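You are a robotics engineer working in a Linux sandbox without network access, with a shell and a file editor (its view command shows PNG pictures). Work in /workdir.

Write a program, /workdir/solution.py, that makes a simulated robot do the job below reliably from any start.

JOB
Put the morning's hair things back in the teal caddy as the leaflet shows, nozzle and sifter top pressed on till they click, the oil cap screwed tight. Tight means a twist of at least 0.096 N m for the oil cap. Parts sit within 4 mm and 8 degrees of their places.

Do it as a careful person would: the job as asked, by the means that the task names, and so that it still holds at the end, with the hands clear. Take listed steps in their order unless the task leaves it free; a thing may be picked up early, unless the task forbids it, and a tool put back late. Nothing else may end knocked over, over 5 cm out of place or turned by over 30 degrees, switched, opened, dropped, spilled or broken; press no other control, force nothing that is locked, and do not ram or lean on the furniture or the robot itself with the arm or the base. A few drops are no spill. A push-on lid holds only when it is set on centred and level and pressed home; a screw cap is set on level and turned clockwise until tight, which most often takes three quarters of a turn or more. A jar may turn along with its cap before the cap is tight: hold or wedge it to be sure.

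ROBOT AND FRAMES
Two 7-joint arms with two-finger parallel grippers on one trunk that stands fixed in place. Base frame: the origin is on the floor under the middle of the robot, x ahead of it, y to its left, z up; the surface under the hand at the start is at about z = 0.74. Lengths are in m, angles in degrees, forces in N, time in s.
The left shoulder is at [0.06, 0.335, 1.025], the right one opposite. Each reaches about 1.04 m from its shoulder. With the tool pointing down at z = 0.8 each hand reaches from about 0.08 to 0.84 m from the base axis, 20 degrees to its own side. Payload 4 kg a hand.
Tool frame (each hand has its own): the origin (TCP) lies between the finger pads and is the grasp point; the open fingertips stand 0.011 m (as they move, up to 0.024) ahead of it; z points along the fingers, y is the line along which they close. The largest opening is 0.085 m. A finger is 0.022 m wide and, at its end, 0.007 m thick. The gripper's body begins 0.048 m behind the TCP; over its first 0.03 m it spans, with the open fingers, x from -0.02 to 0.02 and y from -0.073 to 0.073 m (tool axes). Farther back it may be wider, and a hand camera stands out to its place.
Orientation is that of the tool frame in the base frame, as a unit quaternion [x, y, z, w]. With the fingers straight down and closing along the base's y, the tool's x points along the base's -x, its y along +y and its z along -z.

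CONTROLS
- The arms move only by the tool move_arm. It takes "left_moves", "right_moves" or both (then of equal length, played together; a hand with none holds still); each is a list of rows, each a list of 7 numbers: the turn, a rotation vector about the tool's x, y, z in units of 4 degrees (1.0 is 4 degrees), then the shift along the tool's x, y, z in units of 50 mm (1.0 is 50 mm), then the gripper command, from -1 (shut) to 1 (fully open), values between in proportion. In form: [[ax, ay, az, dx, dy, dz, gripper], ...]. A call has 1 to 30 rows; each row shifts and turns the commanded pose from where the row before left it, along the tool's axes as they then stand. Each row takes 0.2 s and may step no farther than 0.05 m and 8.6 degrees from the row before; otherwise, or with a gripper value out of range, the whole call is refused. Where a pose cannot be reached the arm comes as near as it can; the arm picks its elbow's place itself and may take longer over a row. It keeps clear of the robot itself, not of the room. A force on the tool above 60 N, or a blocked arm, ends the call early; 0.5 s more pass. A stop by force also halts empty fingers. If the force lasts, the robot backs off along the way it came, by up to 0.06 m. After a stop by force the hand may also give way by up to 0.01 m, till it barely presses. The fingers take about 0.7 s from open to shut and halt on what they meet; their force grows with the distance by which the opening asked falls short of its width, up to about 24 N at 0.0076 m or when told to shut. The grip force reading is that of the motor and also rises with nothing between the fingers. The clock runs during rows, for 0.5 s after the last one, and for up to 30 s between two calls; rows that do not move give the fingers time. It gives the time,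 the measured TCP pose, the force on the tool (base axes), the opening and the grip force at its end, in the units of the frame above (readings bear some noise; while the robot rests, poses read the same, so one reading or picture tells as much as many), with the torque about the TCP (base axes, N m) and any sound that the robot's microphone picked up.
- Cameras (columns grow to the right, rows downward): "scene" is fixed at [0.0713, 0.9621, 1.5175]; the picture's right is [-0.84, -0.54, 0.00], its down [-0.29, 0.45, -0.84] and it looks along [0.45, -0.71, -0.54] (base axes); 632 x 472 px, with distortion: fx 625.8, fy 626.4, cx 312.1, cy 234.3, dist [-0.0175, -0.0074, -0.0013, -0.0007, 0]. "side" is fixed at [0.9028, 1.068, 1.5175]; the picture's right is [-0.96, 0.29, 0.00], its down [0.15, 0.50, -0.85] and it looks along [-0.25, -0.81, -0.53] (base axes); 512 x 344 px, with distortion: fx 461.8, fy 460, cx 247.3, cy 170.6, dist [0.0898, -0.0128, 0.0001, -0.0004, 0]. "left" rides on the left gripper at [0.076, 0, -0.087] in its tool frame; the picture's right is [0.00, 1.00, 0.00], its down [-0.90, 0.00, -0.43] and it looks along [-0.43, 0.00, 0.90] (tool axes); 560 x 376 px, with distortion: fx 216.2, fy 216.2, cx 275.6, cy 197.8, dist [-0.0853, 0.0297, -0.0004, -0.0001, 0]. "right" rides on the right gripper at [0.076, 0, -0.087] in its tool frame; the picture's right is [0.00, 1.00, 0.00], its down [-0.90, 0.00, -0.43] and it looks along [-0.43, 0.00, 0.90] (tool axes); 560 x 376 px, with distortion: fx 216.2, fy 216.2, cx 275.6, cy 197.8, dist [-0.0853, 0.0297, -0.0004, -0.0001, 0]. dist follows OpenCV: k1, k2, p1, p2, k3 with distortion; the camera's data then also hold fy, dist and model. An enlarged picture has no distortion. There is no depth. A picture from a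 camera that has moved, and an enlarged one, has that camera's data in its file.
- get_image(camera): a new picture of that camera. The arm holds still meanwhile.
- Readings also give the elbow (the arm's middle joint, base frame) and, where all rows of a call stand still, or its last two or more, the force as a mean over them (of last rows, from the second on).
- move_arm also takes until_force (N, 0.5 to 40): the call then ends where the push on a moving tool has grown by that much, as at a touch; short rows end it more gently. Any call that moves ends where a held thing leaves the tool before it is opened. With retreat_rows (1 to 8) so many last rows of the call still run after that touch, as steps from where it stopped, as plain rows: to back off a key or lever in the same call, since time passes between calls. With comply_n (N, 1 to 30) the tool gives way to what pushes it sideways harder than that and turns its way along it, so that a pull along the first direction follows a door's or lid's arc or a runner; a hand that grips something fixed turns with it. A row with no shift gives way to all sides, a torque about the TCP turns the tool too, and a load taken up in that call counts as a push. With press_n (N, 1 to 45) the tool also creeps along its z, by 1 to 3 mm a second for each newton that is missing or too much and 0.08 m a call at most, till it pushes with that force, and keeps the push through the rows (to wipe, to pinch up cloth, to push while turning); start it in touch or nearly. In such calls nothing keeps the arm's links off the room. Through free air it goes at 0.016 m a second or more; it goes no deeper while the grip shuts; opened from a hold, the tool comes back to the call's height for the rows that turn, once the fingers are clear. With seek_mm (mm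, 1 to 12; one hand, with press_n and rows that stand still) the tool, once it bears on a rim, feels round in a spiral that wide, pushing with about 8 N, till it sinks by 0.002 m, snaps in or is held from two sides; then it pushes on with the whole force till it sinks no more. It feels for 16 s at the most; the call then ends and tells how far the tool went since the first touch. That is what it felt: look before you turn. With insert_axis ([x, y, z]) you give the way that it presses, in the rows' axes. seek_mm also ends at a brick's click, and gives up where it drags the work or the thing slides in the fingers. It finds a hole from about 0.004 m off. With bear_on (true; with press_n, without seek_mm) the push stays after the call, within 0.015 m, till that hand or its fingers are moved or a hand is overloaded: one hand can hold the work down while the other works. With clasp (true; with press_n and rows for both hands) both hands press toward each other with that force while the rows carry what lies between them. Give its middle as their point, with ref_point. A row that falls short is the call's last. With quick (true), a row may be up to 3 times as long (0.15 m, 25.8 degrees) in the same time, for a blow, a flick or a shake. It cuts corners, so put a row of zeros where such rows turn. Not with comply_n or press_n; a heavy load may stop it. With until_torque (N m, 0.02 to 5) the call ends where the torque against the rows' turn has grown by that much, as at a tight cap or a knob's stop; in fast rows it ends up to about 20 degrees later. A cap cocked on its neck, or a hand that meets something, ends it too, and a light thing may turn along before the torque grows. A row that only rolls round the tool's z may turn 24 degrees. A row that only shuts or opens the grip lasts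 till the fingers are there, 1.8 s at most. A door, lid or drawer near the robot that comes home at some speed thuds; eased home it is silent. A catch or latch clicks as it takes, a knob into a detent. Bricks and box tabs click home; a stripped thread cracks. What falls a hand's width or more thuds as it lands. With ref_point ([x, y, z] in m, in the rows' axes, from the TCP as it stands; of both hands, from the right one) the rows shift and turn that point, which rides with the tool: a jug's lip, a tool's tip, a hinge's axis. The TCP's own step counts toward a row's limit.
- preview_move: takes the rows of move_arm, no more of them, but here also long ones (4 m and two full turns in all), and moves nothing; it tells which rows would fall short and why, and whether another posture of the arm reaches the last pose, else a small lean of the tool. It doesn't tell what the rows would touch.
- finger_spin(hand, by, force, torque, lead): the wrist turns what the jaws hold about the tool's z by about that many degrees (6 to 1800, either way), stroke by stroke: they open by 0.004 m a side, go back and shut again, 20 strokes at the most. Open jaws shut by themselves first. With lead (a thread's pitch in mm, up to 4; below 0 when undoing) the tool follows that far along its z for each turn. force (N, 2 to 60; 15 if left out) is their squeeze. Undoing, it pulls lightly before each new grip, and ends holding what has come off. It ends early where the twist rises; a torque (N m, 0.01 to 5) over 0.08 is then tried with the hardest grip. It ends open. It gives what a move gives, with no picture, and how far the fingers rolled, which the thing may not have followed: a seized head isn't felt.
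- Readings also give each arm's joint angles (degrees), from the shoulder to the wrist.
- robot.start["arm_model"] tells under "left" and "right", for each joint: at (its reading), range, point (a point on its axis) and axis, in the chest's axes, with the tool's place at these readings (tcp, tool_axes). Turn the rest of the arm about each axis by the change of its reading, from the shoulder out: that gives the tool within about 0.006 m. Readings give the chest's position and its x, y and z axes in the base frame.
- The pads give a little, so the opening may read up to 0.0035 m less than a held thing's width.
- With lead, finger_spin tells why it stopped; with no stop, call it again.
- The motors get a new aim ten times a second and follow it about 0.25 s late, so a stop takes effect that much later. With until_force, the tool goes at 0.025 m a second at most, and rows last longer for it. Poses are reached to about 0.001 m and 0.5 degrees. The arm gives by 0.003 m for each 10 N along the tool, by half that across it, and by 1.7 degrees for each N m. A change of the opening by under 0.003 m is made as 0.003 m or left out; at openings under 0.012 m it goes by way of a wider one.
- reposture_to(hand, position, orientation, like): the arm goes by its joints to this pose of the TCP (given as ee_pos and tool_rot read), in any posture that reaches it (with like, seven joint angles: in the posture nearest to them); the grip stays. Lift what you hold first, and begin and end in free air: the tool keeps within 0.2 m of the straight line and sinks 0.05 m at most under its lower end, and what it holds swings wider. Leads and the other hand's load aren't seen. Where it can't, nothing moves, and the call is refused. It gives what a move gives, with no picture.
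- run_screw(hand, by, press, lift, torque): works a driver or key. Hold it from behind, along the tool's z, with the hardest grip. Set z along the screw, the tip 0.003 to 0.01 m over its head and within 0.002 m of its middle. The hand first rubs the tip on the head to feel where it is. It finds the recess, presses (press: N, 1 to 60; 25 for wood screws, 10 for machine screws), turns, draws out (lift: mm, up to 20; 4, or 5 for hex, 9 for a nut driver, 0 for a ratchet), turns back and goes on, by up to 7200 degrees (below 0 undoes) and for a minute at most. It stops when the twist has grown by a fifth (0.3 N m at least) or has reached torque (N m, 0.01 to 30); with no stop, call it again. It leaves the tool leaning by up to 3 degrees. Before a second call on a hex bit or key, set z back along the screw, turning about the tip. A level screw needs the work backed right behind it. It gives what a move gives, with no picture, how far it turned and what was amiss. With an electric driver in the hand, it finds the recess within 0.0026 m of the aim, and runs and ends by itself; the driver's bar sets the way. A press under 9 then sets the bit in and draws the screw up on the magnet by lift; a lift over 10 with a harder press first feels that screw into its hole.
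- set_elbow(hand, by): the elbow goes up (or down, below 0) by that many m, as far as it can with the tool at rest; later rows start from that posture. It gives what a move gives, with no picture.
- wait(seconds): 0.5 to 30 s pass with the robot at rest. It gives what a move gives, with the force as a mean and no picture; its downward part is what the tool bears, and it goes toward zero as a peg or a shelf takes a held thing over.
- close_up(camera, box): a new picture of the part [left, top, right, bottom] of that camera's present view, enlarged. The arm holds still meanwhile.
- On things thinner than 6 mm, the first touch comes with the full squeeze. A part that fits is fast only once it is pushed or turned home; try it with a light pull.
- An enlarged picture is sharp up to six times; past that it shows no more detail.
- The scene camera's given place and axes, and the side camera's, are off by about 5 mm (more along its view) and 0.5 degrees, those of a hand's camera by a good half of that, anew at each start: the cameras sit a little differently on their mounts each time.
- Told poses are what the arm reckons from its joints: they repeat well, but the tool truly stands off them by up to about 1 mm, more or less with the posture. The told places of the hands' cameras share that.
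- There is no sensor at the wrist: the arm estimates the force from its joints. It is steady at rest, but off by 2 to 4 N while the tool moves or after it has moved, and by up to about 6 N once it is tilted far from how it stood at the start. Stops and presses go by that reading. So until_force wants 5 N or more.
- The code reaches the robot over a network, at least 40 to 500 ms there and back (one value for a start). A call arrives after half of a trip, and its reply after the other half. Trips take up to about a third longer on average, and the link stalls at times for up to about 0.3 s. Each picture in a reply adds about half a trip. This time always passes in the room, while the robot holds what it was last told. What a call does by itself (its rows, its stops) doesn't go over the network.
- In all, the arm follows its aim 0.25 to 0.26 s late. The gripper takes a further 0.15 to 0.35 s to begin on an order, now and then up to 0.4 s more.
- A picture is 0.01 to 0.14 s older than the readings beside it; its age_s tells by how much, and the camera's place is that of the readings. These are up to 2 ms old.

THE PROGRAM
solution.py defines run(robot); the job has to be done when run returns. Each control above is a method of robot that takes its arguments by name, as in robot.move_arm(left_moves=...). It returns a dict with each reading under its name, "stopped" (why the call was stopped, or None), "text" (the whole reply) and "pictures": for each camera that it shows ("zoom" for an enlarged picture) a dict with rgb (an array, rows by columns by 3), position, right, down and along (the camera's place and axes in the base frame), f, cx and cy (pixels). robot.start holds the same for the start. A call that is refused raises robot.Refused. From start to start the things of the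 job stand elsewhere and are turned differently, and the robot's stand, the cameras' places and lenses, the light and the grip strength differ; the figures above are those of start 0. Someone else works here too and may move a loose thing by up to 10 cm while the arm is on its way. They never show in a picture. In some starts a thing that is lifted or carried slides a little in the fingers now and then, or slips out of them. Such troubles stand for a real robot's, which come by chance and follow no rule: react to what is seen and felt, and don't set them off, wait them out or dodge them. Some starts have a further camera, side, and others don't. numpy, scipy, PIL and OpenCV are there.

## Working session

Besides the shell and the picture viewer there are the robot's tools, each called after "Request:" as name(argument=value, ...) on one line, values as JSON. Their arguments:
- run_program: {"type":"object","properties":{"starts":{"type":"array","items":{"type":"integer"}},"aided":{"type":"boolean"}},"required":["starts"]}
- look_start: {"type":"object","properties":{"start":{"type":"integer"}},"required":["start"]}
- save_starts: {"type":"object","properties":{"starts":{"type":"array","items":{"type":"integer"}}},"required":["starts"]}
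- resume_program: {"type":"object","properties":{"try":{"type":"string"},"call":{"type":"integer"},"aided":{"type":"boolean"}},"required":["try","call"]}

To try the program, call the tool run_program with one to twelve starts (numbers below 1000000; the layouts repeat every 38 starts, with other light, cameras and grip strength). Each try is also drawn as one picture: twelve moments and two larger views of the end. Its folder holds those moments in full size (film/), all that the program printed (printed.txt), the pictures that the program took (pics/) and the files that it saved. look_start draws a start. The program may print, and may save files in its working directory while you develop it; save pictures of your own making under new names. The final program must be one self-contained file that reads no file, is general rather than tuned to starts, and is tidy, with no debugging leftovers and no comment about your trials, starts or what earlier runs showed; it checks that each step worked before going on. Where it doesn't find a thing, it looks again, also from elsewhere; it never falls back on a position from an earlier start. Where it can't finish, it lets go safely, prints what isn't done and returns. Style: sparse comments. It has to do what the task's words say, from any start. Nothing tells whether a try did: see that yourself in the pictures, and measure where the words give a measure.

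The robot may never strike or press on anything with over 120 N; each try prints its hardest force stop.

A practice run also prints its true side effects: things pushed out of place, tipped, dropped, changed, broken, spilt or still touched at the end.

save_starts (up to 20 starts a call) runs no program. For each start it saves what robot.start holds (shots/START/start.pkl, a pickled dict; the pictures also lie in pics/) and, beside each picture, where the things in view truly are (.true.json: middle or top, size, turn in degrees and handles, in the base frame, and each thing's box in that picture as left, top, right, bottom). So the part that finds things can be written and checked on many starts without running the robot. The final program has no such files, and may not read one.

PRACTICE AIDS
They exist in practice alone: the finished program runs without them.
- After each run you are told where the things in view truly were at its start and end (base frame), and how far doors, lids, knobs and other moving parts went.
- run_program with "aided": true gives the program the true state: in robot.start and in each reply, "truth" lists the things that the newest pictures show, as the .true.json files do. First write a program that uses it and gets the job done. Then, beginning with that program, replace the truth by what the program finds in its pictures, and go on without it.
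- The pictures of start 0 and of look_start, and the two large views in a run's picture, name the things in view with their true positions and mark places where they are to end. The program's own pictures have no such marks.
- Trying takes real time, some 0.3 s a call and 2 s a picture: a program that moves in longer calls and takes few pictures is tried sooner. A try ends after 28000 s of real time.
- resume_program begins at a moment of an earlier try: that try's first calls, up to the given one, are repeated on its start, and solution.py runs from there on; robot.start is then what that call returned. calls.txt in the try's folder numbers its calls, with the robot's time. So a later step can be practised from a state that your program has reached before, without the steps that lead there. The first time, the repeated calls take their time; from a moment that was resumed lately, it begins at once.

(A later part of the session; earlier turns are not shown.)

```bash
cd /workdir && cat src/a_geometry.py src/b_vision.py
```

```text
"""Put the hair things back in the caddy, in the order that the leaflet shows.

Lengths are in millimetres and angles in degrees. A pose is a 4x4 matrix, or a stack of them.
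"""
from copy import copy
from itertools import product

import cv2
import numpy as np
from numpy.linalg import inv, norm
from scipy.ndimage import gaussian_filter1d
from scipy.optimize import least_squares
from scipy.spatial.transform import Rotation

X, Y, Z = range(3)
STAND, LIE, UPSIDE_DOWN = (0, 0), (90, 0), (180, 0)
TABLE = 740
PLAY = 8  # between each open pad and the thing
HOVER = 20  # between a carried thing and the mouth that it goes into
THREAD = 3  # the oil cap's pitch
TIGHT = 0.096  # N m
DETOUR = 45  # what setting a thing down and picking it up again costs the planner


class Trouble(Exception):
    """A step did not go as planned."""


# ---------------------------------------------------------------- poses

def pose(turn=(0, 0, 0), at=(0, 0, 0)):
    turn, at = np.broadcast_arrays(np.asarray(turn, float), np.asarray(at, float))
    T = np.zeros(turn.shape[:-1] + (4, 4))
    T[..., :3, :3] = Rotation.from_rotvec(np.radians(turn).reshape(-1, 3)).as_matrix().reshape(turn.shape + (3,))
    T[..., :3, 3], T[..., 3, 3] = at, 1
    return T


def about(axis, angle):
    return pose(np.multiply.outer(angle, np.eye(3)[axis]))


def along(axis, distance):
    return pose(at=np.multiply.outer(distance, np.eye(3)[axis]))


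def from_axes(axes, metres):
    return pose(Rotation.from_matrix(np.transpose(axes)).as_rotvec(degrees=True), 1000 * np.array(metres))


def apply(T, points):
    return np.asarray(points) @ T[..., :3, :3].swapaxes(-1, -2) + T[..., None, :3, 3]


def turn_of(T):
    return Rotation.from_matrix(T[..., :3, :3]).as_rotvec(degrees=True)


def apart(A, B):
    """Distance and angle between two poses."""
    D = inv(A) @ B
    return norm(D[..., :3, 3], axis=-1), norm(turn_of(D), axis=-1)


def blend(A, B, share):
    D = inv(A) @ B
    return A @ pose(np.multiply.outer(share, turn_of(D)), np.multiply.outer(share, D[:3, 3]))


def upright(T):
    return pose((0, 0, np.degrees(np.arctan2(T[Y, X], T[X, X]))), T[:3, 3])


def angle_between(a, b):
    return np.degrees(np.arctan2(norm(np.cross(a, b), axis=-1), np.sum(a * b, -1)))


def wrap(angle, period=360):
    return (angle + period / 2) % period - period / 2


def grid(*ranges):
    return [values.ravel() for values in np.meshgrid(*ranges, indexing='ij')]


# ---------------------------------------------------------------- shapes

class Part:
    """A closed surface through a stack of rings, with a rounded box around it."""

    def __init__(self, rings, corner=0):
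        rings = np.array(rings, float)
        count, n = rings.shape[:2]
        self.points = np.vstack([rings.reshape(-1, 3), rings[0].mean(0), rings[-1].mean(0)])
        i, j, last = np.arange(n), (np.arange(n) + 1) % n, (count - 1) * n
        faces = [np.c_[j, i, np.full(n, count * n)], np.c_[last + i, last + j, np.full(n, count * n + 1)]]
        for k in range(0, last, n):
            faces += [k + np.c_[i, j, n + j], k + np.c_[i, n + j, n + i]]
        self.faces = np.vstack(faces)
        low, high = self.points.min(0), self.points.max(0)
        self.box = pose(at=(low + high) / 2), (high - low) / 2, corner


def lathe(profile, x=0, y=0):
    a = np.arange(32) * np.pi / 16
    rings = [np.c_[x + r * np.cos(a), y + r * np.sin(a), np.full(32, z)] for r, z in profile]
    return Part(rings, max(r for r, _ in profile))


def block(profile, x=0, y=0, corner=0):
    quarter = np.radians([0, 30, 60, 90] if corner else [0])
    signs = (1, 1), (-1, 1), (-1, -1), (1, -1)
    return Part([[(x + sx * (a - corner) + corner * np.cos(t + k * np.pi / 2),
                   y + sy * (b - corner) + corner * np.sin(t + k * np.pi / 2), z)
                  for k, (sx, sy) in enumerate(signs) for t in quarter] for a, b, z in profile], corner)


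def pebble(half, height, radius):
    t = np.radians([0, 30, 60, 90])
    sizes, rises = half - radius * (1 - np.sin(t)), radius * (1 - np.cos(t))
    return block(np.r_[np.c_[sizes, sizes, rises], np.c_[sizes, sizes, height - rises][::-1]], corner=radius)


def oval(profile, z):
    t = np.arange(32) * np.pi / 16
    return Part([np.c_[a * np.cos(t), np.full(32, y), z - b * np.sin(t)] for a, b, y in profile])


def well(x, y, top, a, b=None, wall=4.5):
    profile = (wall, 14), (wall, top), (2, top), (0, top - 2), (0, 14)
    if b is None:
        return lathe([(a + out, z) for out, z in profile], x, y)
    return block([(a + out, b + out, z) for out, z in profile], x, y)


def box_distance(points, box):
    centre, half, corner = box
    d = np.abs((points - centre[:3, 3]) @ centre[:3, :3]) - half
    a, b = d[..., 0] + corner, d[..., 1] + corner
    side = np.hypot(np.maximum(a, 0), np.maximum(b, 0)) + np.minimum(np.maximum(a, b), 0) - corner
    return np.hypot(np.maximum(side, 0), np.maximum(d[..., 2], 0)) + np.minimum(np.maximum(side, d[..., 2]), 0)


class Thing:
    """A rigid thing. Its z runs up from its foot when it is in the caddy, where -y is the front.

    parts: what shows clear edges and the colour (hue range and least saturation); vague: what does
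    not; rests: the tilt and the turn about z of each way in which it can stand or lie; step: the least
    turn about z that leaves its outline the same (0 if it is round); levels: how high it may be found.
    """

    def __init__(self, name, parts, colour, vague=(), rests=(STAND,), step=0, levels=(0, 6)):
        self.name, self.colour, self.step, self.levels = name, colour, step, levels
        self.parts, self.plain = [*parts, *vague], len(parts)
        self.tinted = np.vstack([part.points for part in parts])
        starts = np.cumsum([0] + [len(part.points) for part in self.parts])
        self.points = np.vstack([part.points for part in self.parts])
        self.faces = np.vstack([part.faces + start for part, start in zip(self.parts, starts)])
        a, b, c = self.points[self.faces.T]
        self.normals = np.cross(b - a, c - a)
        self.normals /= norm(self.normals, axis=1, keepdims=True)
        ends = np.sort(np.vstack([self.faces[:, pair] for pair in ([0, 1], [1, 2], [2, 0])]), 1)
        order = np.lexsort(ends.T).reshape(-1, 2)
        order = order[ends[order[:, 0], 0] < starts[len(parts)]]
        self.edges, self.sides = ends[order[:, 0]], order % len(self.faces)
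        self.solid = self.faces[:, 0] < starts[len(parts)]
        self.creased = np.sum(self.normals[self.sides[:, 0]] * self.normals[self.sides[:, 1]], 1) < 0.85
        self.height = self.points[:, Z].max()
        self.middle = along(Z, self.height / 2)
        self.radius = norm(self.points - self.middle[:3, 3], axis=1).max()
        self.rests = [self.resting(*way) for way in rests]
        self.base, self.local, self.lost = None, None, False

    def resting(self, tilt, spin):
        """The poses on the table, over all headings, with the middle above the origin."""
        T = about(X, -tilt) @ about(Z, spin) @ inv(self.middle)
        T = along(Z, TABLE - apply(T, [*self.points, (0, 0, 0)])[:, Z].min()) @ T
        return about(Z, np.arange(0, 360 if tilt % 180 else self.step or 1, 12)) @ T

    @property
    def pose(self):
        return self.local if self.base is None else self.base.pose @ self.local

    @pose.setter
    def pose(self, T):
        self.local = T if self.base is None else inv(self.base.pose) @ T

    @property
    def centre(self):
        return (self.pose @ self.middle)[:3, 3]

    def ride_on(self, base):
        T = self.pose
        self.base = base
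        self.pose = T

    def boxes(self):
        T = self.pose
        return [(T @ part.box[0], *part.box[1:]) for part in self.parts]


# ---------------------------------------------------------------- vision

class Camera:
    """What is learnt about a camera: how it sits on its mount, and its colour cast. It is true to noise mm."""

    def __init__(self, noise):
        self.mount, self.white, self.noise = np.eye(4), None, noise


class View:
    """One picture. The spheres are those of the robot, whose part of the picture is left out."""

    def __init__(self, picture, camera, spheres):
        self.camera, self.rgb = camera, picture['rgb']
        self.told = from_axes([picture[key] for key in ('right', 'down', 'along')], picture['position'])
        self.focal = np.array([picture['f'], picture.get('fy', picture['f'])])
        self.principal = np.array([picture['cx'], picture['cy']])
        self.dist = picture.get('dist')
        self.size = np.array(self.rgb.shape[1::-1])
        self.smooth = cv2.GaussianBlur(np.log(self.rgb.astype(np.float32) + 25), (0, 0), 0.8)
        self.clear = self.beside(*spheres)
        self.masks = {}
        if camera.white is None:
            x, y = grid(np.arange(350, 800, 15), np.arange(-450, 450, 15))
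            table = self.project(np.c_[x, y, np.full(len(x), TABLE)])
            seen = self.at(self.rgb, table[self.shows(table)]).astype(float) + 1
            camera.white = np.median(seen / seen.mean(1, keepdims=True), 0)

    @property
    def pose(self):
        return self.told @ self.camera.mount

    @property
    def eye(self):
        return self.pose[:3, 3]

    def project(self, points):
        T = self.pose
        local = (points - T[:3, 3]) @ T[:3, :3]
        u = local[..., :2] / np.maximum(local[..., 2:], 1)
        if self.dist is not None:
            k1, k2, p1, p2 = self.dist[:4]
            x, y = u[..., :1], u[..., 1:]
            r2 = np.minimum(x * x + y * y, 3)
            u = u * (1 + k1 * r2 + k2 * r2 * r2) + np.concatenate(
                [2 * p1 * x * y + p2 * (r2 + 2 * x * x), p1 * (r2 + 2 * y * y) + 2 * p2 * x * y], -1)
        return u * self.focal + self.principal

    def rays(self, pixels):
        u = (np.reshape(pixels, (-1, 2)) - self.principal) / self.focal
        if self.dist is not None:
            u = cv2.undistortPoints(u[:, None], np.eye(3), np.array(self.dist, float))[:, 0]
        rays = np.c_[u, np.ones(len(u))] @ self.pose[:3, :3].T
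        return rays / norm(rays, axis=1, keepdims=True)

    def scale(self, point):
        """Pixels per millimetre at a point."""
        return self.focal[0] / max((point - self.eye) @ self.pose[:3, Z], 1)

    def beside(self, centres, radii):
        v, u = np.mgrid[2:self.size[1]:4, 2:self.size[0]:4]
        offsets, radii = centres - self.eye, radii + 2.5
        far = norm(offsets, axis=1)
        keep = far > radii + 15
        limit = np.sqrt(far[keep] ** 2 - radii[keep] ** 2)
        hit = (self.rays(np.dstack([u, v])) @ offsets[keep].T > limit).any(1).reshape(u.shape)
        return cv2.resize(hit.astype(np.float32), tuple(self.size)) < 0.3

    def at(self, image, pixels):
        u = np.clip(np.round(pixels), 0, self.size - 1).astype(int)
        return image[u[..., 1], u[..., 0]]

    def shows(self, pixels):
        return ((pixels > 3) & (pixels < self.size - 4)).all(-1) & self.at(self.clear, pixels)

    def mask(self, colour, filled=True):
        if (colour, filled) not in self.masks:
            balanced = cv2.GaussianBlur(self.rgb / np.float32(255 * self.camera.white), (0, 0), 0.5)
            hue, saturation, value = cv2.split(cv2.cvtColor(balanced, cv2.COLOR_RGB2HSV))
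            mask = np.uint8(np.any([(hue > low) & (hue < high) & (saturation > least) & (value > 0.12)
                                    for low, high, least in np.reshape(colour, (-1, 3))], 0))
            if filled:
                borders = cv2.findContours(mask, cv2.RETR_EXTERNAL, cv2.CHAIN_APPROX_SIMPLE)[0]
                cv2.drawContours(mask, borders, -1, 1, -1)
            self.masks[colour, filled] = mask
        return self.masks[colour, filled]

    def hides(self, thing, T, points, vague=True):
        """Which of the points lie behind the thing when it is at T."""
        eye = apply(inv(T), [self.eye])[0]
        rays = apply(inv(T), points) - eye
        lengths = norm(rays, axis=1, keepdims=True)
        hidden = norm(np.cross(rays / lengths, thing.middle[:3, 3] - eye), axis=1) < thing.radius
        if hidden.any():
            triangles = thing.points[thing.faces] - eye
            triangles = triangles[(np.sum(thing.normals * triangles[:, 0], 1) < -1e-3) & (thing.solid | vague)]
            rays = np.float32(rays * (1 - 0.8 / lengths))[hidden].T
            a, b, c = np.float32(inv(triangles.swapaxes(1, 2))).swapaxes(0, 1) @ rays
            hidden[hidden] = ((a > 1e-4) & (b > 1e-4) & (c > -1e-4) & (a + b + c > 1)).any(0)
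        return hidden

    def visible(self, points, things):
        seen = self.shows(self.project(points))
        for thing, T in things:
            seen[seen] = ~self.hides(thing, T, points[seen])
        return seen

    def outline(self, thing, T, others=()):
        """Points of the thing along its visible edges, their pixels, and the edges' normals there."""
        corners = apply(T, thing.points)
        facing = np.sum(thing.normals @ T[:3, :3].T * (corners[thing.faces[:, 0]] - self.eye), 1) < 0
        a, b = facing[thing.sides.T]
        edges = thing.edges[(a != b) | (thing.creased & a)]
        pixels = self.project(corners)
        course = pixels[edges[:, 1]] - pixels[edges[:, 0]]
        lengths = norm(course, axis=1).clip(1e-6, 1500)
        total = np.cumsum(lengths)
        spots = np.arange(0.5, total[-1], np.clip(total[-1] / 600, 1.5, 8))
        k = np.searchsorted(total, spots)
        share = ((total[k] - spots) / lengths[k])[:, None]
        points = thing.points[edges[k, 0]] * share + thing.points[edges[k, 1]] * (1 - share)
        seen = self.visible(apply(T, points), others)
        seen[seen] = ~self.hides(thing, T, apply(T, points[seen]), vague=False)
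        points, course = points[seen], course[k[seen]]
        return points, self.project(apply(T, points)), course[:, ::-1] * [1, -1] / norm(course, axis=1, keepdims=True)

    def contrast(self, pixels, normals, reach, step):
        """Offsets along the normals, and how sharply the picture changes at each."""
        offsets = step * np.arange(-np.ceil(reach / step) - 1, np.ceil(reach / step) + 2)
        levels = 0
        for aside in (-1.5, 0, 1.5):
            line = (pixels + aside * normals[:, ::-1] * [1, -1])[:, None] + offsets[:, None] * normals[:, None]
            levels = levels + cv2.remap(self.smooth, np.float32(line), None, cv2.INTER_CUBIC,
                                        borderMode=cv2.BORDER_REPLICATE) / 3
        return offsets[1:-1], norm(levels[:, 2:] - levels[:, :-2], axis=2) / (2 * step)

    def nearest_edge(self, pixels, normals, reach):
        offsets, contrast = self.contrast(pixels, normals, reach + 0.5, 0.5)
        before, here, after = contrast[:, :-2], contrast[:, 1:-1], contrast[:, 2:]
        peak = (here > before) & (here >= after) & (here > 0.02)
        best = np.argmax(peak * np.minimum(here, 0.12) * np.exp(-2 * (offsets[1:-1] / reach) ** 2), 1)
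        pick = np.arange(len(pixels)), best
        bend = np.minimum(before[pick] - 2 * here[pick] + after[pick], -1e-9)
        return offsets[best + 1] + 0.25 * (before[pick] - after[pick]) / bend, peak[pick]


def edge_match(views, thing, T, others=(), slack=0.35):
    """The share of the thing's edges that the pictures show where they belong."""
    found = []
    for view in views:
        _, pixels, normals = view.outline(thing, T, others)
        if len(pixels) > 8:
            reach = max(1.0, slack * view.scale(T[:3, 3]))
            offset, peak = view.nearest_edge(pixels, normals, reach + 1)
            found.append(np.mean(peak & (np.abs(offset) < reach)))
    return np.mean(found) if found else 0


def fit(views, thing, T, spread, axes=None, others=()):
    """Move the thing from T onto the edges in the pictures.

    spread: how far off T may be, along and about the given axes (the thing's own if left out).
    """
    axes = T @ thing.middle if axes is None else axes
    spread, rng, x = np.array(spread, float), np.random.default_rng(0), np.zeros(6)

    def moved(x):
        return axes @ pose(x[..., 3:] * spread[3:], x[..., :3] * spread[:3]) @ inv(axes) @ T

    for search, reach in (1, 0), (0.4, 0), (0, 3), (0, 2), (0, 1.5):
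        terms = []
        for view in views:
            points, pixels, normals = view.outline(thing, moved(x), others)
            if len(points) > 8:
                nudged = view.project(apply(moved(x + 0.01 * np.eye(6)), points))
                terms.append((view, pixels, normals, np.sum((nudged - pixels) * normals, 2).T / 0.01))
        if not terms:
            break
        x = x + (search_step(terms, x, search, rng) if search else refine_step(terms, x, reach, axes[:3, 3]))
    return moved(x)


def best_fit(views, thing, trials, axes=None, others=()):
    """The best of several fits. A trial is a start, a spread, and by how much it has to win."""
    poses = [fit(views, thing, T, spread, axes, others) for T, spread, _ in trials]
    matches = np.array([edge_match(views + views[:1], thing, T, others) for T in poses])
    k = np.argmax(matches - [handicap for _, _, handicap in trials])
    return poses[k]


def search_step(terms, x, search, rng):
    """Try many small moves and close in on those that put the most edges on contrast."""
    tables = []
    for view, pixels, normals, slope in terms:
        every = slice(None, None, 1 + len(pixels) // 200)
        reach = np.clip(3 * search * np.percentile(norm(slope, axis=1), 90), 4, 150)
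        offsets, contrast = view.contrast(pixels[every], normals[every], reach, 1)
        strength = contrast / (contrast + 0.05)
        tables.append((strength - gaussian_filter1d(strength, 5), slope[every], len(offsets) // 2))
    trials = search * rng.normal(size=(3000, 6))
    for blur in (1 / 25, 1 / 40, 0, 0):
        score = -0.004 * np.sum((x + trials) ** 2, 1)
        for strength, slope, middle in tables:
            index = np.clip(trials @ slope.T + middle + 0.5, 0, 2 * middle).astype(int)
            strength = gaussian_filter1d(strength, max(0.6, blur * middle))
            score += strength[np.arange(len(slope)), index].mean(1) / len(tables)
        best = trials[np.argsort(-score)[:25]]
        trials = np.vstack([best, np.repeat(best, 40, 0) + search * max(3 * blur, 0.04) * rng.normal(size=(1000, 6))])
    return best[0]


def refine_step(terms, x, reach, place):
    slopes, misses, shares = [], [], []
    for view, pixels, normals, slope in terms:
        noise = max(0.5, view.camera.noise * view.scale(place))
        offset, found = view.nearest_edge(pixels, normals, 2 * reach * noise)
        slopes.append(slope[found] / noise)
        misses.append(offset[found] / noise)
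        shares.append(np.full(found.sum(), min(1, 40 / len(pixels))))
    slope, miss, share = np.vstack(slopes), np.hstack(misses), np.hstack(shares)
    step = np.zeros(6)
    for _ in range(6):
        weight = share / (1 + ((miss - slope @ step) / (0.6 * reach)) ** 2)
        step = np.linalg.solve(slope.T * weight @ slope + np.eye(6), slope.T @ (weight * miss) - x)
    return step


def evidence(view, thing, T):
    """How well a picture agrees with the thing being at T, and how much that picture counts."""
    hulls = [view.project(apply(T, part.points)) for part in thing.parts]
    low, high = np.vstack(hulls).min(0), np.vstack(hulls).max(0)
    if (high < 0).any() or (low > view.size).any() or (high - low > 3 * view.size).any():
        return 0, 0
    scale = view.scale(T[:3, 3])
    rim = int(np.clip(6 * scale, 3, 20))
    corner = np.floor(low).astype(int) - rim
    drawn = np.zeros(np.ceil(high - corner + rim).astype(int)[::-1], np.uint8)
    for k in np.argsort([-norm((T @ part.box[0])[:3, 3] - view.eye) for part in thing.parts]):
        cv2.fillConvexPoly(drawn, cv2.convexHull(np.int32(8 * (hulls[k] - corner))), 1 + int(k >= thing.plain), shift=3)
    around = (cv2.dilate(np.uint8(drawn == 1), np.ones((2 * rim + 1,) * 2, np.uint8)) > 0) & (drawn == 0)
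    (u0, v0), (u1, v1) = np.maximum(corner, 0), np.minimum(corner + drawn.shape[::-1], view.size)
    window, part = np.s_[v0:v1, u0:u1], np.s_[v0 - corner[1]:v1 - corner[1], u0 - corner[0]:u1 - corner[0]]
    inside, around = view.clear[window] & (drawn[part] == 1), view.clear[window] & around[part]
    shown = inside.sum() / (np.sum(drawn == 1) + 1)
    if shown < 0.3 or not around.any():
        return 0, 0
    weight = shown ** 2 * min(scale, 1.5)
    if thing.colour is None:
        return 1.5 * edge_match([view], thing, T, slack=1.0) - 0.3, weight
    mask = view.mask(thing.colour)[window]
    return mask[inside].mean() - mask[around].mean(), weight


def support(views, thing, T):
    scores, weights = np.transpose([evidence(view, thing, T) for view in views])
    return scores @ weights / (weights.sum() + 0.15)


def blobs(view, thing):
    """Pixels at which the middle of the thing's coloured part may be."""
    _, _, stats, centres = cv2.connectedComponentsWithStats(view.mask(thing.colour))
    size = np.ptp(thing.tinted, axis=0).max()
    for area, centre in zip(stats[1:, 4], centres[1:]):
        ray = view.rays(centre)[0]
        if area > 12 and ray[Z] < -0.2:
            scale = view.scale(view.eye + ray * (TABLE + 20 - view.eye[Z]) / ray[Z])
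            if 0.04 < area / (size * scale) ** 2 < 2:
                yield centre


def correlate(image, pattern, window):
    """How alike the image is to the pattern within the window, around each pixel."""
    window = np.float32(window / window.sum())
    pattern = pattern - np.sum(pattern * window)
    mean, square, product_ = (cv2.filter2D(values, -1, np.float32(kernel)) for values, kernel in (
        (image, window), (image ** 2, window), (image, pattern * window)))
    return product_ / np.sqrt((np.abs(square - mean ** 2) + 0.0002) * np.sum(pattern ** 2 * window))


def pale_spots(views, thing):
    """Poses for a thing with no colour: where the bright rim of its mouth shows, or its bright flank."""
    x, y = np.meshgrid(np.arange(250, 920, 1.5), np.arange(-600, 600, 1.5))
    u, v = 1.5 * np.mgrid[-45:46, -45:46][::-1]
    radius = np.hypot(u, v)
    patterns = [[(thing.rests[0][0], np.exp(-((radius - 15.2) / 2.5) ** 2), radius < 24)], []]
    for T in about(Z, np.arange(0, 180, 9)) @ thing.rests[1][0]:
        lengthwise, across = np.abs(u * T[X, Z] + v * T[Y, Z]), np.abs(u * T[Y, Z] - v * T[X, Z])
        patterns[1].append((T, (lengthwise < 55) & (across < 19), (lengthwise < 63) & (across < 28)))
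    for view, family in product(views, patterns[:1 + thing.lost]):
        pixels = view.project(np.dstack([x, y, np.full_like(x, apply(family[0][0], thing.points)[:, Z].max())]))
        flat = cv2.remap(view.smooth.mean(2), np.float32(pixels), None, cv2.INTER_LINEAR)
        matches = view.shows(pixels) * np.array([correlate(flat, bright, window) for _, bright, window in family])
        best = matches.max(0)
        for _ in range(3):
            row, column = np.unravel_index(best.argmax(), best.shape)
            T = family[matches[:, row, column].argmax()][0]
            yield from pose(at=(x[row, column], y[row, column], 0)) @ about(Z, [0, 180][:len(family)]) @ T
            cv2.circle(best, (int(column), int(row)), 15, 0, -1)


def guesses(views, thing, allowed):
    if thing.colour is None:
        yield from filter(allowed, pale_spots(views, thing))
        return
    for view in views:
        for pixel in blobs(view, thing):
            ray = view.rays(pixel)[0]
            for rests, level in product(thing.rests, thing.levels):
                rests = along(Z, level) @ rests
                spots = apply(rests, [(thing.tinted.min(0) + thing.tinted.max(0)) / 2])[:, 0]
                poses = pose(at=view.eye + np.outer((spots[:, Z] - view.eye[Z]) / ray[Z], ray) - spots) @ rests
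                if any(map(allowed, poses[::4])):
                    score, k = max((evidence(view, thing, T)[0], k) for k, T in enumerate(poses))
                    if score > 0.15:
                        yield poses[k]


def on_table(T):
    return 200 < T[X, 3] < 980 and abs(T[Y, 3]) < 700


def climb(views, thing, T, steps=(6, 3, 1.5)):
    """Slide and turn a guess on the table while the pictures agree with it better."""
    score = support(views, thing, T)
    lying = abs(T[Z, Z]) < 0.9
    for step in steps:
        heading = about(Z, np.degrees(np.arctan2(T[Y, Z], T[X, Z])) * lying)
        moves = [heading @ along(axis, way * step) @ inv(heading) for axis in (X, Y) for way in (-1, 1)]
        moves += [about(Z, way * step * 60 / max(thing.radius, 30)) for way in (-1, 1) if thing.step or lying]
        for move in moves * 2:
            for _ in range(4):
                centre = pose(at=(T @ thing.middle)[:3, 3])
                trial = centre @ move @ inv(centre) @ T
                better = support(views, thing, trial)
                if better <= score:
                    break
                score, T = better, trial
    return score, T


def spot(views, thing, allowed=on_table):
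    """The thing's likeliest pose on the table, and the support for it."""
    def odds(found):
        score, T = found
        unusual = np.abs(T[Z, :3] - thing.rests[0][0, Z, :3]).max() > 0.5
        return score - 0.12 * unusual - max(0, abs(T[Y, 3]) - 470) / 400

    ranked = sorted(((support(views, thing, T), T) for T in guesses(views, thing, allowed)), key=odds, reverse=True)
    distinct = []
    for score, T in ranked:
        if score > 0.5 * ranked[0][0] and all(
                norm(T[:3, 3] - other[:3, 3]) > 25 or apart(T, other)[1] > 45 for other in distinct):
            distinct.append(T)
    return max((climb(views, thing, T) for T in distinct[:4]), key=odds, default=(0, None))
```

```bash
cd /workdir && cat src/c_arm.py src/d_things.py
```

```text
# ---------------------------------------------------------------- arms

def fingertip(opening):
    """How far the fingertips stand ahead of the TCP."""
    return 24 - 57.15 + np.sqrt(57.15 ** 2 - (opening / 2 - 6) ** 2)


def hand_spheres(opening):
    """Rows of x, y, z and radius in the tool frame."""
    half, tip = opening / 2, fingertip(opening)
    side = [(x, half + 3.5, tip - back, 3.5) for x in (-7.5, 0, 7.5) for back in (3.5, 11, 18.5, 26, 33.5)]
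    side += [(x, half + y, tip, 0) for x in (-11, 11) for y in (0, 7)]
    side += [(x, half + 7, tip - back, 6.5) for x in (-4.5, 4.5) for back in (21, 32)]
    side += [(x, y, z, 11) for x in (-9, 9) for y, z in (
        (half + 6, tip - 47), (half + 22, tip - 47), (half / 2 + 38, tip / 2 - 56), (half / 2 + 14, tip / 2 - 54),
        (56, -70), (52, -88), (20, -60))]
    side += [(60, 22, -148, 30)]
    body = [(0, 0, z, r) for z, r in ((-90, 42), (-135, 46), (-180, 48), (-225, 48), (-270, 48))]
    body += [(-41, 0, -93, 19), (-41, 0, -110, 19), (82, 0, -97, 22), (55, 0, -104, 16)]
    return np.vstack([side, np.multiply(side, [1, -1, 1, 1]), body])


class Arm:
    def __init__(self, robot, name):
        self.robot, self.name = robot, name
        start, model = robot.start, robot.start['arm_model'][name]
        chest = from_axes(start['chest axes'], start['chest position'])
        self.zero = np.array(model['at'])
        self.pivots = apply(chest, 1000 * np.array(model['point']))
        self.axes = np.array(model['axis']) @ chest[:3, :3].T
        self.axes /= norm(self.axes, axis=1, keepdims=True)
        self.cross = np.cross(np.eye(3), self.axes[:, None])
        self.tool = chest @ from_axes(model['tool_axes'], model['tcp'])
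        self.shoulder, self.wrist = self.pivots[1], apply(inv(self.tool), self.pivots)[5]
        self.side = np.sign(self.shoulder[Y])
        self.home = np.array([330, 340 * self.side, 1150])
        self.heard = ''
        self.read(start)
        self.aim, self.asked, self.held = self.pose, 85, None

    def read(self, reply):
        name = self.name
        turn = Rotation.from_quat(reply[name + '_tool_rot']).as_rotvec(degrees=True)
        self.pose = pose(turn, 1000 * np.array(reply[name + '_ee_pos']))
        self.joints = np.array(reply[name + '_joint angles'])
        self.opening, self.squeeze = 1000 * reply[name + '_opening'], reply[name + '_gripper_force']
        self.force, self.torque = np.array(reply[name + '_force']), np.array(reply[name + '_wrist_torque'])
        self.stopped, self.fell_short = reply.get('stopped'), 'out of reach' in reply.get('text', '')
        self.heard += str(reply.get('heard', ''))

    @property
    def away(self):
        return norm(self.pose[:3, 3] - self.home)

    @property
    def clicked(self):
        return 'snap' in self.heard or 'click' in self.heard

    def forward(self, joints):
        """The tool's pose, a point on each joint's axis, and the axes."""
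        turn = np.radians(joints - self.zero)[..., None, None]
        links = np.zeros(turn.shape[:-2] + (4, 4))
        links[..., :3, :3] = R = np.eye(3) + np.sin(turn) * self.cross + (1 - np.cos(turn)) * (self.cross @ self.cross)
        links[..., :3, 3], links[..., 3, 3] = self.pivots - (R @ self.pivots[..., None])[..., 0], 1
        for k in range(1, 7):
            links[..., k, :, :] = links[..., k - 1, :, :] @ links[..., k, :, :]
        R = links[..., :3, :3]
        return (links[..., 6, :, :] @ self.tool, (R @ self.pivots[..., None])[..., 0] + links[..., :3, 3],
                (R @ self.axes[..., None])[..., 0])

    def newton(self, joints, goals, free, columns):
        """One step of the free joints toward the goals, and the error before it."""
        tools, pivots, axes = self.forward(joints)
        offset = (goals - tools)[..., :3, 3] / 300
        twist = np.cross(tools[..., :3, columns], goals[..., :3, columns], axis=-2).sum(-1) / min(len(columns), 2)
        moves = np.cross(axes, tools[..., None, :3, 3] - pivots) / 300
        if len(columns) == 1:
            axes = axes - axes @ tools[..., :3, Z, None] * tools[..., None, :3, Z]
        slope = np.concatenate([moves, axes], -1) * np.array(free)[:, None]
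        error = np.concatenate([offset, twist], -1)
        step = slope @ np.linalg.solve(slope.swapaxes(-1, -2) @ slope + 1e-4 * np.eye(6), error[..., None])
        step = np.degrees(step[..., 0])
        return joints + step / np.maximum(1, np.abs(step).max(-1, keepdims=True) / 20), norm(error, axis=-1)

    def natural(self, goals):
        """Joint angles with the elbow on top; NaN where there are none."""
        reach = apply(goals, [self.wrist])[..., 0, :] - self.shoulder
        joints = np.tile([0., 40, 0, 70, 0, 70, 0], reach.shape[:-1] + (1,))
        joints[..., 0] = np.degrees(np.arctan2(reach[..., Y], reach[..., X])) * self.axes[0, Z]
        for _ in range(14):
            joints, error = self.newton(joints, goals, (1, 1, 0, 1, 1, 1, 0), [Z])
        tools, _, axes = self.forward(joints)
        now, then = tools[..., :3, X], goals[..., :3, X]
        joints[..., 6] = np.degrees(np.arctan2(np.sum(np.cross(now, then) * axes[..., 6, :], -1), np.sum(now * then, -1)))
        found = (error < 2e-3) & (np.sum(tools[..., :3, Z] * goals[..., :3, Z], -1) > 0)
        return np.where(found[..., None], joints, np.nan)

    def follow(self, tools):
        """The joint angles that the arm is expected to take along a path."""
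        joints, path = self.joints, []
        for tool in tools:
            for _ in range(3):
                joints = self.newton(joints, tool, (1,) * 7, [X, Y, Z])[0]
            path.append(joints)

    @staticmethod
    def strain(joints):
        """A cost that grows near the joints' limits and near a straight elbow or wrist."""
        limits = np.array([[-130, -60, -140, 9, -140, 14, -163], [130, 110, 140, 139, 140, 112, 163]])
        easy = np.array([[-100, -40, -110, 52, -100, 34, -123], [100, 90, 110, 119, 100, 92, 123]])
        excess = ((joints[..., None, :] - easy) / (limits - easy)).max(-2).clip(0)
        return np.where((excess < 1).all(-1), np.sum((3 * excess) ** 2, -1), np.inf)

    def spheres(self, joints=None, opening=None, tools=None, load=True):
        """Centres and radii that cover the arm, the hand and what it holds."""
        modelled, pivots, _ = self.forward(self.joints if joints is None else joints)
        if tools is None:
            tools = self.pose if joints is None else modelled
        hand = hand_spheres(self.opening if opening is None else opening)
        if self.held and load:
            skin = apply(self.held.local, self.held.skin)
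            hand = np.vstack([hand, np.c_[skin, np.zeros(len(skin))]])
        share = np.linspace(0, 1, 7)[:, None]
        links = [pivots[..., [a], :] * (1 - share) + pivots[..., [b], :] * share for a, b in ((1, 3), (3, 5))]
        return np.concatenate([apply(tools, hand[:, :3]), *links], -2), np.r_[hand[:, 3], np.full(14, 55)]

    def send(self, steps, **options):
        command = self.asked / 42.5 - 1
        rows = [[*map(float, turn_of(step) / 4), *map(float, step[:3, 3] / 50), float(command)] for step in steps]
        self.read(self.robot.move_arm(**{self.name + '_moves': rows}, **options))

    def move(self, tools, stride=45, **options):
        """Pass through the poses. The robot keeps its own commanded pose, which aim keeps track of."""
        path = [self.aim]
        for tool in tools:
            distance, angle = apart(path[-1], tool)
            count = 1 + int(max(distance / stride, angle / 8.4))
            path += list(blend(path[-1], tool, np.arange(1, count + 1) / count))
        steps = inv(path[:-1]) @ path[1:]
        for k in range(0, len(steps), 30):
            self.send(steps[k:k + 30], **options)
            if self.stopped or self.fell_short:
                break
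        astray = self.stopped or self.fell_short or np.dot((1, 2), apart(path[-1], self.pose)) > 15
        self.aim = self.pose if astray else blend(path[-1], self.pose, 0.4)
        self.check_hold()

    def go(self, tool, within=2.0, stride=25):
        """Move straight to a pose through free air."""
        for _ in range(3):
            distance, angle = apart(self.pose, tool)
            if distance < within and angle < within / 2.5 + 0.2:
                return
            self.move([tool], stride)
            missing = (tool - self.pose)[:3, 3]
            if self.stopped or norm(missing) > 3 and self.force @ missing < -5 * norm(missing):
                break
        distance, angle = apart(self.pose, tool)
        if distance > 3 or angle > 2:
            raise Trouble(f'the {self.name} hand did not get where it was sent')

    def feel(self, tool, force=8, stride=10):
        """Move straight toward a pose until something is touched; returns how far short it ended."""
        self.move([tool], stride, until_force=force)
        return apart(self.pose, tool)[0]

    def press(self, force, seek=0):
        """Press straight down, feeling round for the way in if there is a width to seek."""
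        options = {'seek_mm': int(seek)} if seek else {}
        self.send([np.eye(4)] * 10, press_n=force, insert_axis=[*map(float, -self.pose[Z, :3])], **options)
        self.aim = self.pose

    def grip(self, opening):
        self.asked = np.clip(opening, 0, 85)
        self.send([np.eye(4)])

    def rest(self):
        self.read(self.robot.wait(seconds=0.5))

    def raise_elbow(self):
        self.read(self.robot.set_elbow(hand=self.name, by=0.15))

    def untwist(self):
        """Rise into free air and take up the natural posture."""
        self.move([along(Z, max(0, 1000 - self.aim[Z, 3])) @ self.aim], 25)
        turn, like = Rotation.from_matrix(self.pose[:3, :3]).as_quat(), np.nan_to_num(self.natural(self.pose))
        self.read(self.robot.reposture_to(hand=self.name, position=(self.pose[:3, 3] / 1000).tolist(),
                                          orientation=turn.tolist(), like=like.tolist()))
        self.aim = self.pose
        self.check_hold()

    def let_go(self):
        thing, self.held = self.held, None
        thing.ride_on(None)

    def check_hold(self):
        if self.held and (self.opening < self.width - 4.5 or 'left the' in str(self.stopped)):
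            thing = self.held
            thing.lost, thing.levels = True, (0, 6, 14)
            self.let_go()
            raise Trouble(f'the {thing.name} slipped out of the fingers')


# ---------------------------------------------------------------- the things

class Grips:
    """Tool poses in a thing's frame: turned about its axis by spin, and by pitch about the closing line.

    The axis passes between the pads at the given height, inset from the fingertips.
    """

    def __init__(self, width, back, spin, pitch, height, inset, cost):
        self.width, self.back, self.spin, self.pitch, self.cost = width, back, spin, pitch, cost
        self.poses = along(Z, height) @ about(Z, spin) @ about(Y, 180 + pitch) @ along(Z, inset - fingertip(width))


class Item(Thing):
    """A thing that goes in the caddy.

    seat: where its foot ends on its parent; depth: how far it overlaps the parent there, and snug: how
    much of that is a close fit; symmetry: the least turn that leaves it as the leaflet shows. top and
    side: the grip's width, the least height of the pads (top) or their height (side), and the spins that suit.
    """

    def __init__(self, name, parts, colour, parent, seat, depth, top, side, symmetry=15, joint=None, printed=False,
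                 swivels=False, snug=None, **more):
        super().__init__(name, parts, colour, **more)
        self.parent, self.offset, self.depth, self.symmetry = parent, pose(at=seat), depth, symmetry
        self.printed, self.facing_known, self.swivels = printed, not printed, swivels
        self.joint, self.snug, self.placed, self.fast = joint, snug or depth, False, False
        width, low, spins = top
        inset = min(15, (self.height - low) / 2 - 3)
        spin, pitch = grid(spins, np.arange(-32, 33, 8))
        rise = inset * np.cos(np.radians(pitch)) + 11 * np.abs(np.sin(np.radians(pitch)))
        back, cost = self.height - low + 25, (pitch / 9) ** 2
        self.top = Grips(width, back, spin, pitch, low + rise, inset, cost)
        self.under = Grips(width, 50, spin, 180 + pitch, min(low + 6, 16) - rise, inset, cost)
        width, height, spins = side
        spin, way, lean, inset = grid(spins, (-90, 90), (-20, -10, 0, 10, 20), (14, 9, 6, 3.5, 1.5))
        self.side = Grips(width, 65, spin, way + lean, height, inset, (lean / 9) ** 2 + 12 / inset)
        self.skin = np.vstack([apply(centre, [(x, y, z) for z in np.linspace(-c, c, int(c / 7) + 2) for x, y in (
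            (a, 0), (0, b), (-a, 0), (0, -b), *[(i * (a - 0.3 * r), j * (b - 0.3 * r)) for i in (-1, 1) for j in (-1, 1)])])
            for centre, (a, b, c), r in (part.box for part in self.parts)])

    @property
    def seat(self):
        return self.parent.pose @ self.offset

    def grips_at(self, T):
        return self.top if T[Z, Z] > 0.7 else self.under if T[Z, Z] < -0.7 else self.side


def catalogue():
    """The caddy, the wooden rest, and the items in the leaflet's order."""
    any_way, square = np.arange(0, 360, 15), np.arange(0, 360, 90)
    caddy = Thing('caddy', [block([(120, 70, 2), (120, 70, 13.5)], corner=2), well(-82, -30, 42, 20.5, 20.5),
                            well(0, -34, 34, 26.8), well(82, -30, 42, 21.8), well(-45, 42, 69, 8.8),
                            well(45, 42, 59, 11.8, 3.8, wall=5)], (140, 178, 0.12), step=180, levels=[0])
    rest = Thing('wooden rest', [block([(50, 90, 0), (50, 90, 6)])], ((26, 42, 0.2), (208, 245, 0.2)), step=180, levels=[0])
    bottle = Item('oil bottle', [pebble(19.8, 86, 3), lathe([(10.1, 86), (10.1, 108), (6.1, 108), (5, 70)])],
                  (8, 32, 0.45), caddy, (-82, -30, 14), 28, (40, 56, square), (40, 24, square), 180, printed=True,
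                  rests=(STAND, LIE), step=90)
    nozzle = Item('nozzle', [lathe([(5, 0), (6.2, 1.5), (6.2, 7), (10.2, 7), (10.2, 10), (6, 10), (6, 21), (1.9, 29)])],
                  (90, 138, 0.22), bottle, (0, 0, 101), 7, (12.5, 12, any_way), (20.4, -0.5, any_way),
                  joint='click', rests=(STAND, (110, 0)))
    cap = Item('oil cap', [lathe([(14.7, 0), (14.7, 42.5), (13.2, 44)])], (35, 58, 0.45),
               bottle, (0, 0, 96), 34, (29, 20, any_way), (29, 5, any_way), joint='screw', snug=15,
               rests=(STAND, LIE, UPSIDE_DOWN))
    shaker = Item('powder shaker', [lathe([(21, 1), (21, 106), (17, 106), (17, 117), (13.4, 117), (13.4, 95)])],
                  None, caddy, (82, -30, 14), 28, (42, 74, any_way), (42, 40, any_way), 360, printed=True,
                  swivels=True, rests=(STAND, LIE))
    sifter = Item('sifter top', [lathe([(21, 0), (21, 18), (19, 20)])], (322, 355, 0.22),
                  shaker, (0, 0, 106), 11, (42, 2.5, any_way), (42, 0, any_way), joint='click', rests=(STAND, LIE, UPSIDE_DOWN))
    jar = Item('hair band jar', [lathe([(26.9, 45.5), (26.9, 56.3), (25.6, 58)])], (177, 198, 0.35),
               caddy, (0, -34, 14), 20, (54, 40, any_way), (51, 20, any_way),
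               vague=[lathe([(25.7, 0), (25.7, 45.5)])], rests=(STAND, LIE, UPSIDE_DOWN))
    brush = Item('hairbrush', [lathe([(6.2, 0), (8, 1.7), (8, 98)]), oval([(23, 39.6, 0.5), (23, 39.6, 7.7)], 129.8)],
                 (8, 30, 0.45), caddy, (-45, 42, 14), 55, (46, 115, (90, 270)), (16, 66, any_way), 360,
                 swivels=True, vague=[oval([(20, 34, -17), (19, 34, 0.5)], 130)], rests=(LIE, (85, 180), (83, 90), (83, 270)), step=360)
    comb = Item('comb', [block([(8, 3, 0), (11, 3, 3), (11, 3, 78)]), block([(5.7, 3, 78), (5.7, 3, 175)], x=-5.3)],
                (208, 245, 0.25), caddy, (45, 42, 14), 45, (6, 140, (0, 180)), (22, 62, (90, 270)), 360,
                vague=[block([(14.3, 2, 79), (14.3, 2, 174)], x=14.7)], rests=(LIE, (90, 180)), step=360, levels=(0, 16))
    return caddy, rest, [bottle, nozzle, cap, shaker, sifter, jar, brush, comb]
```

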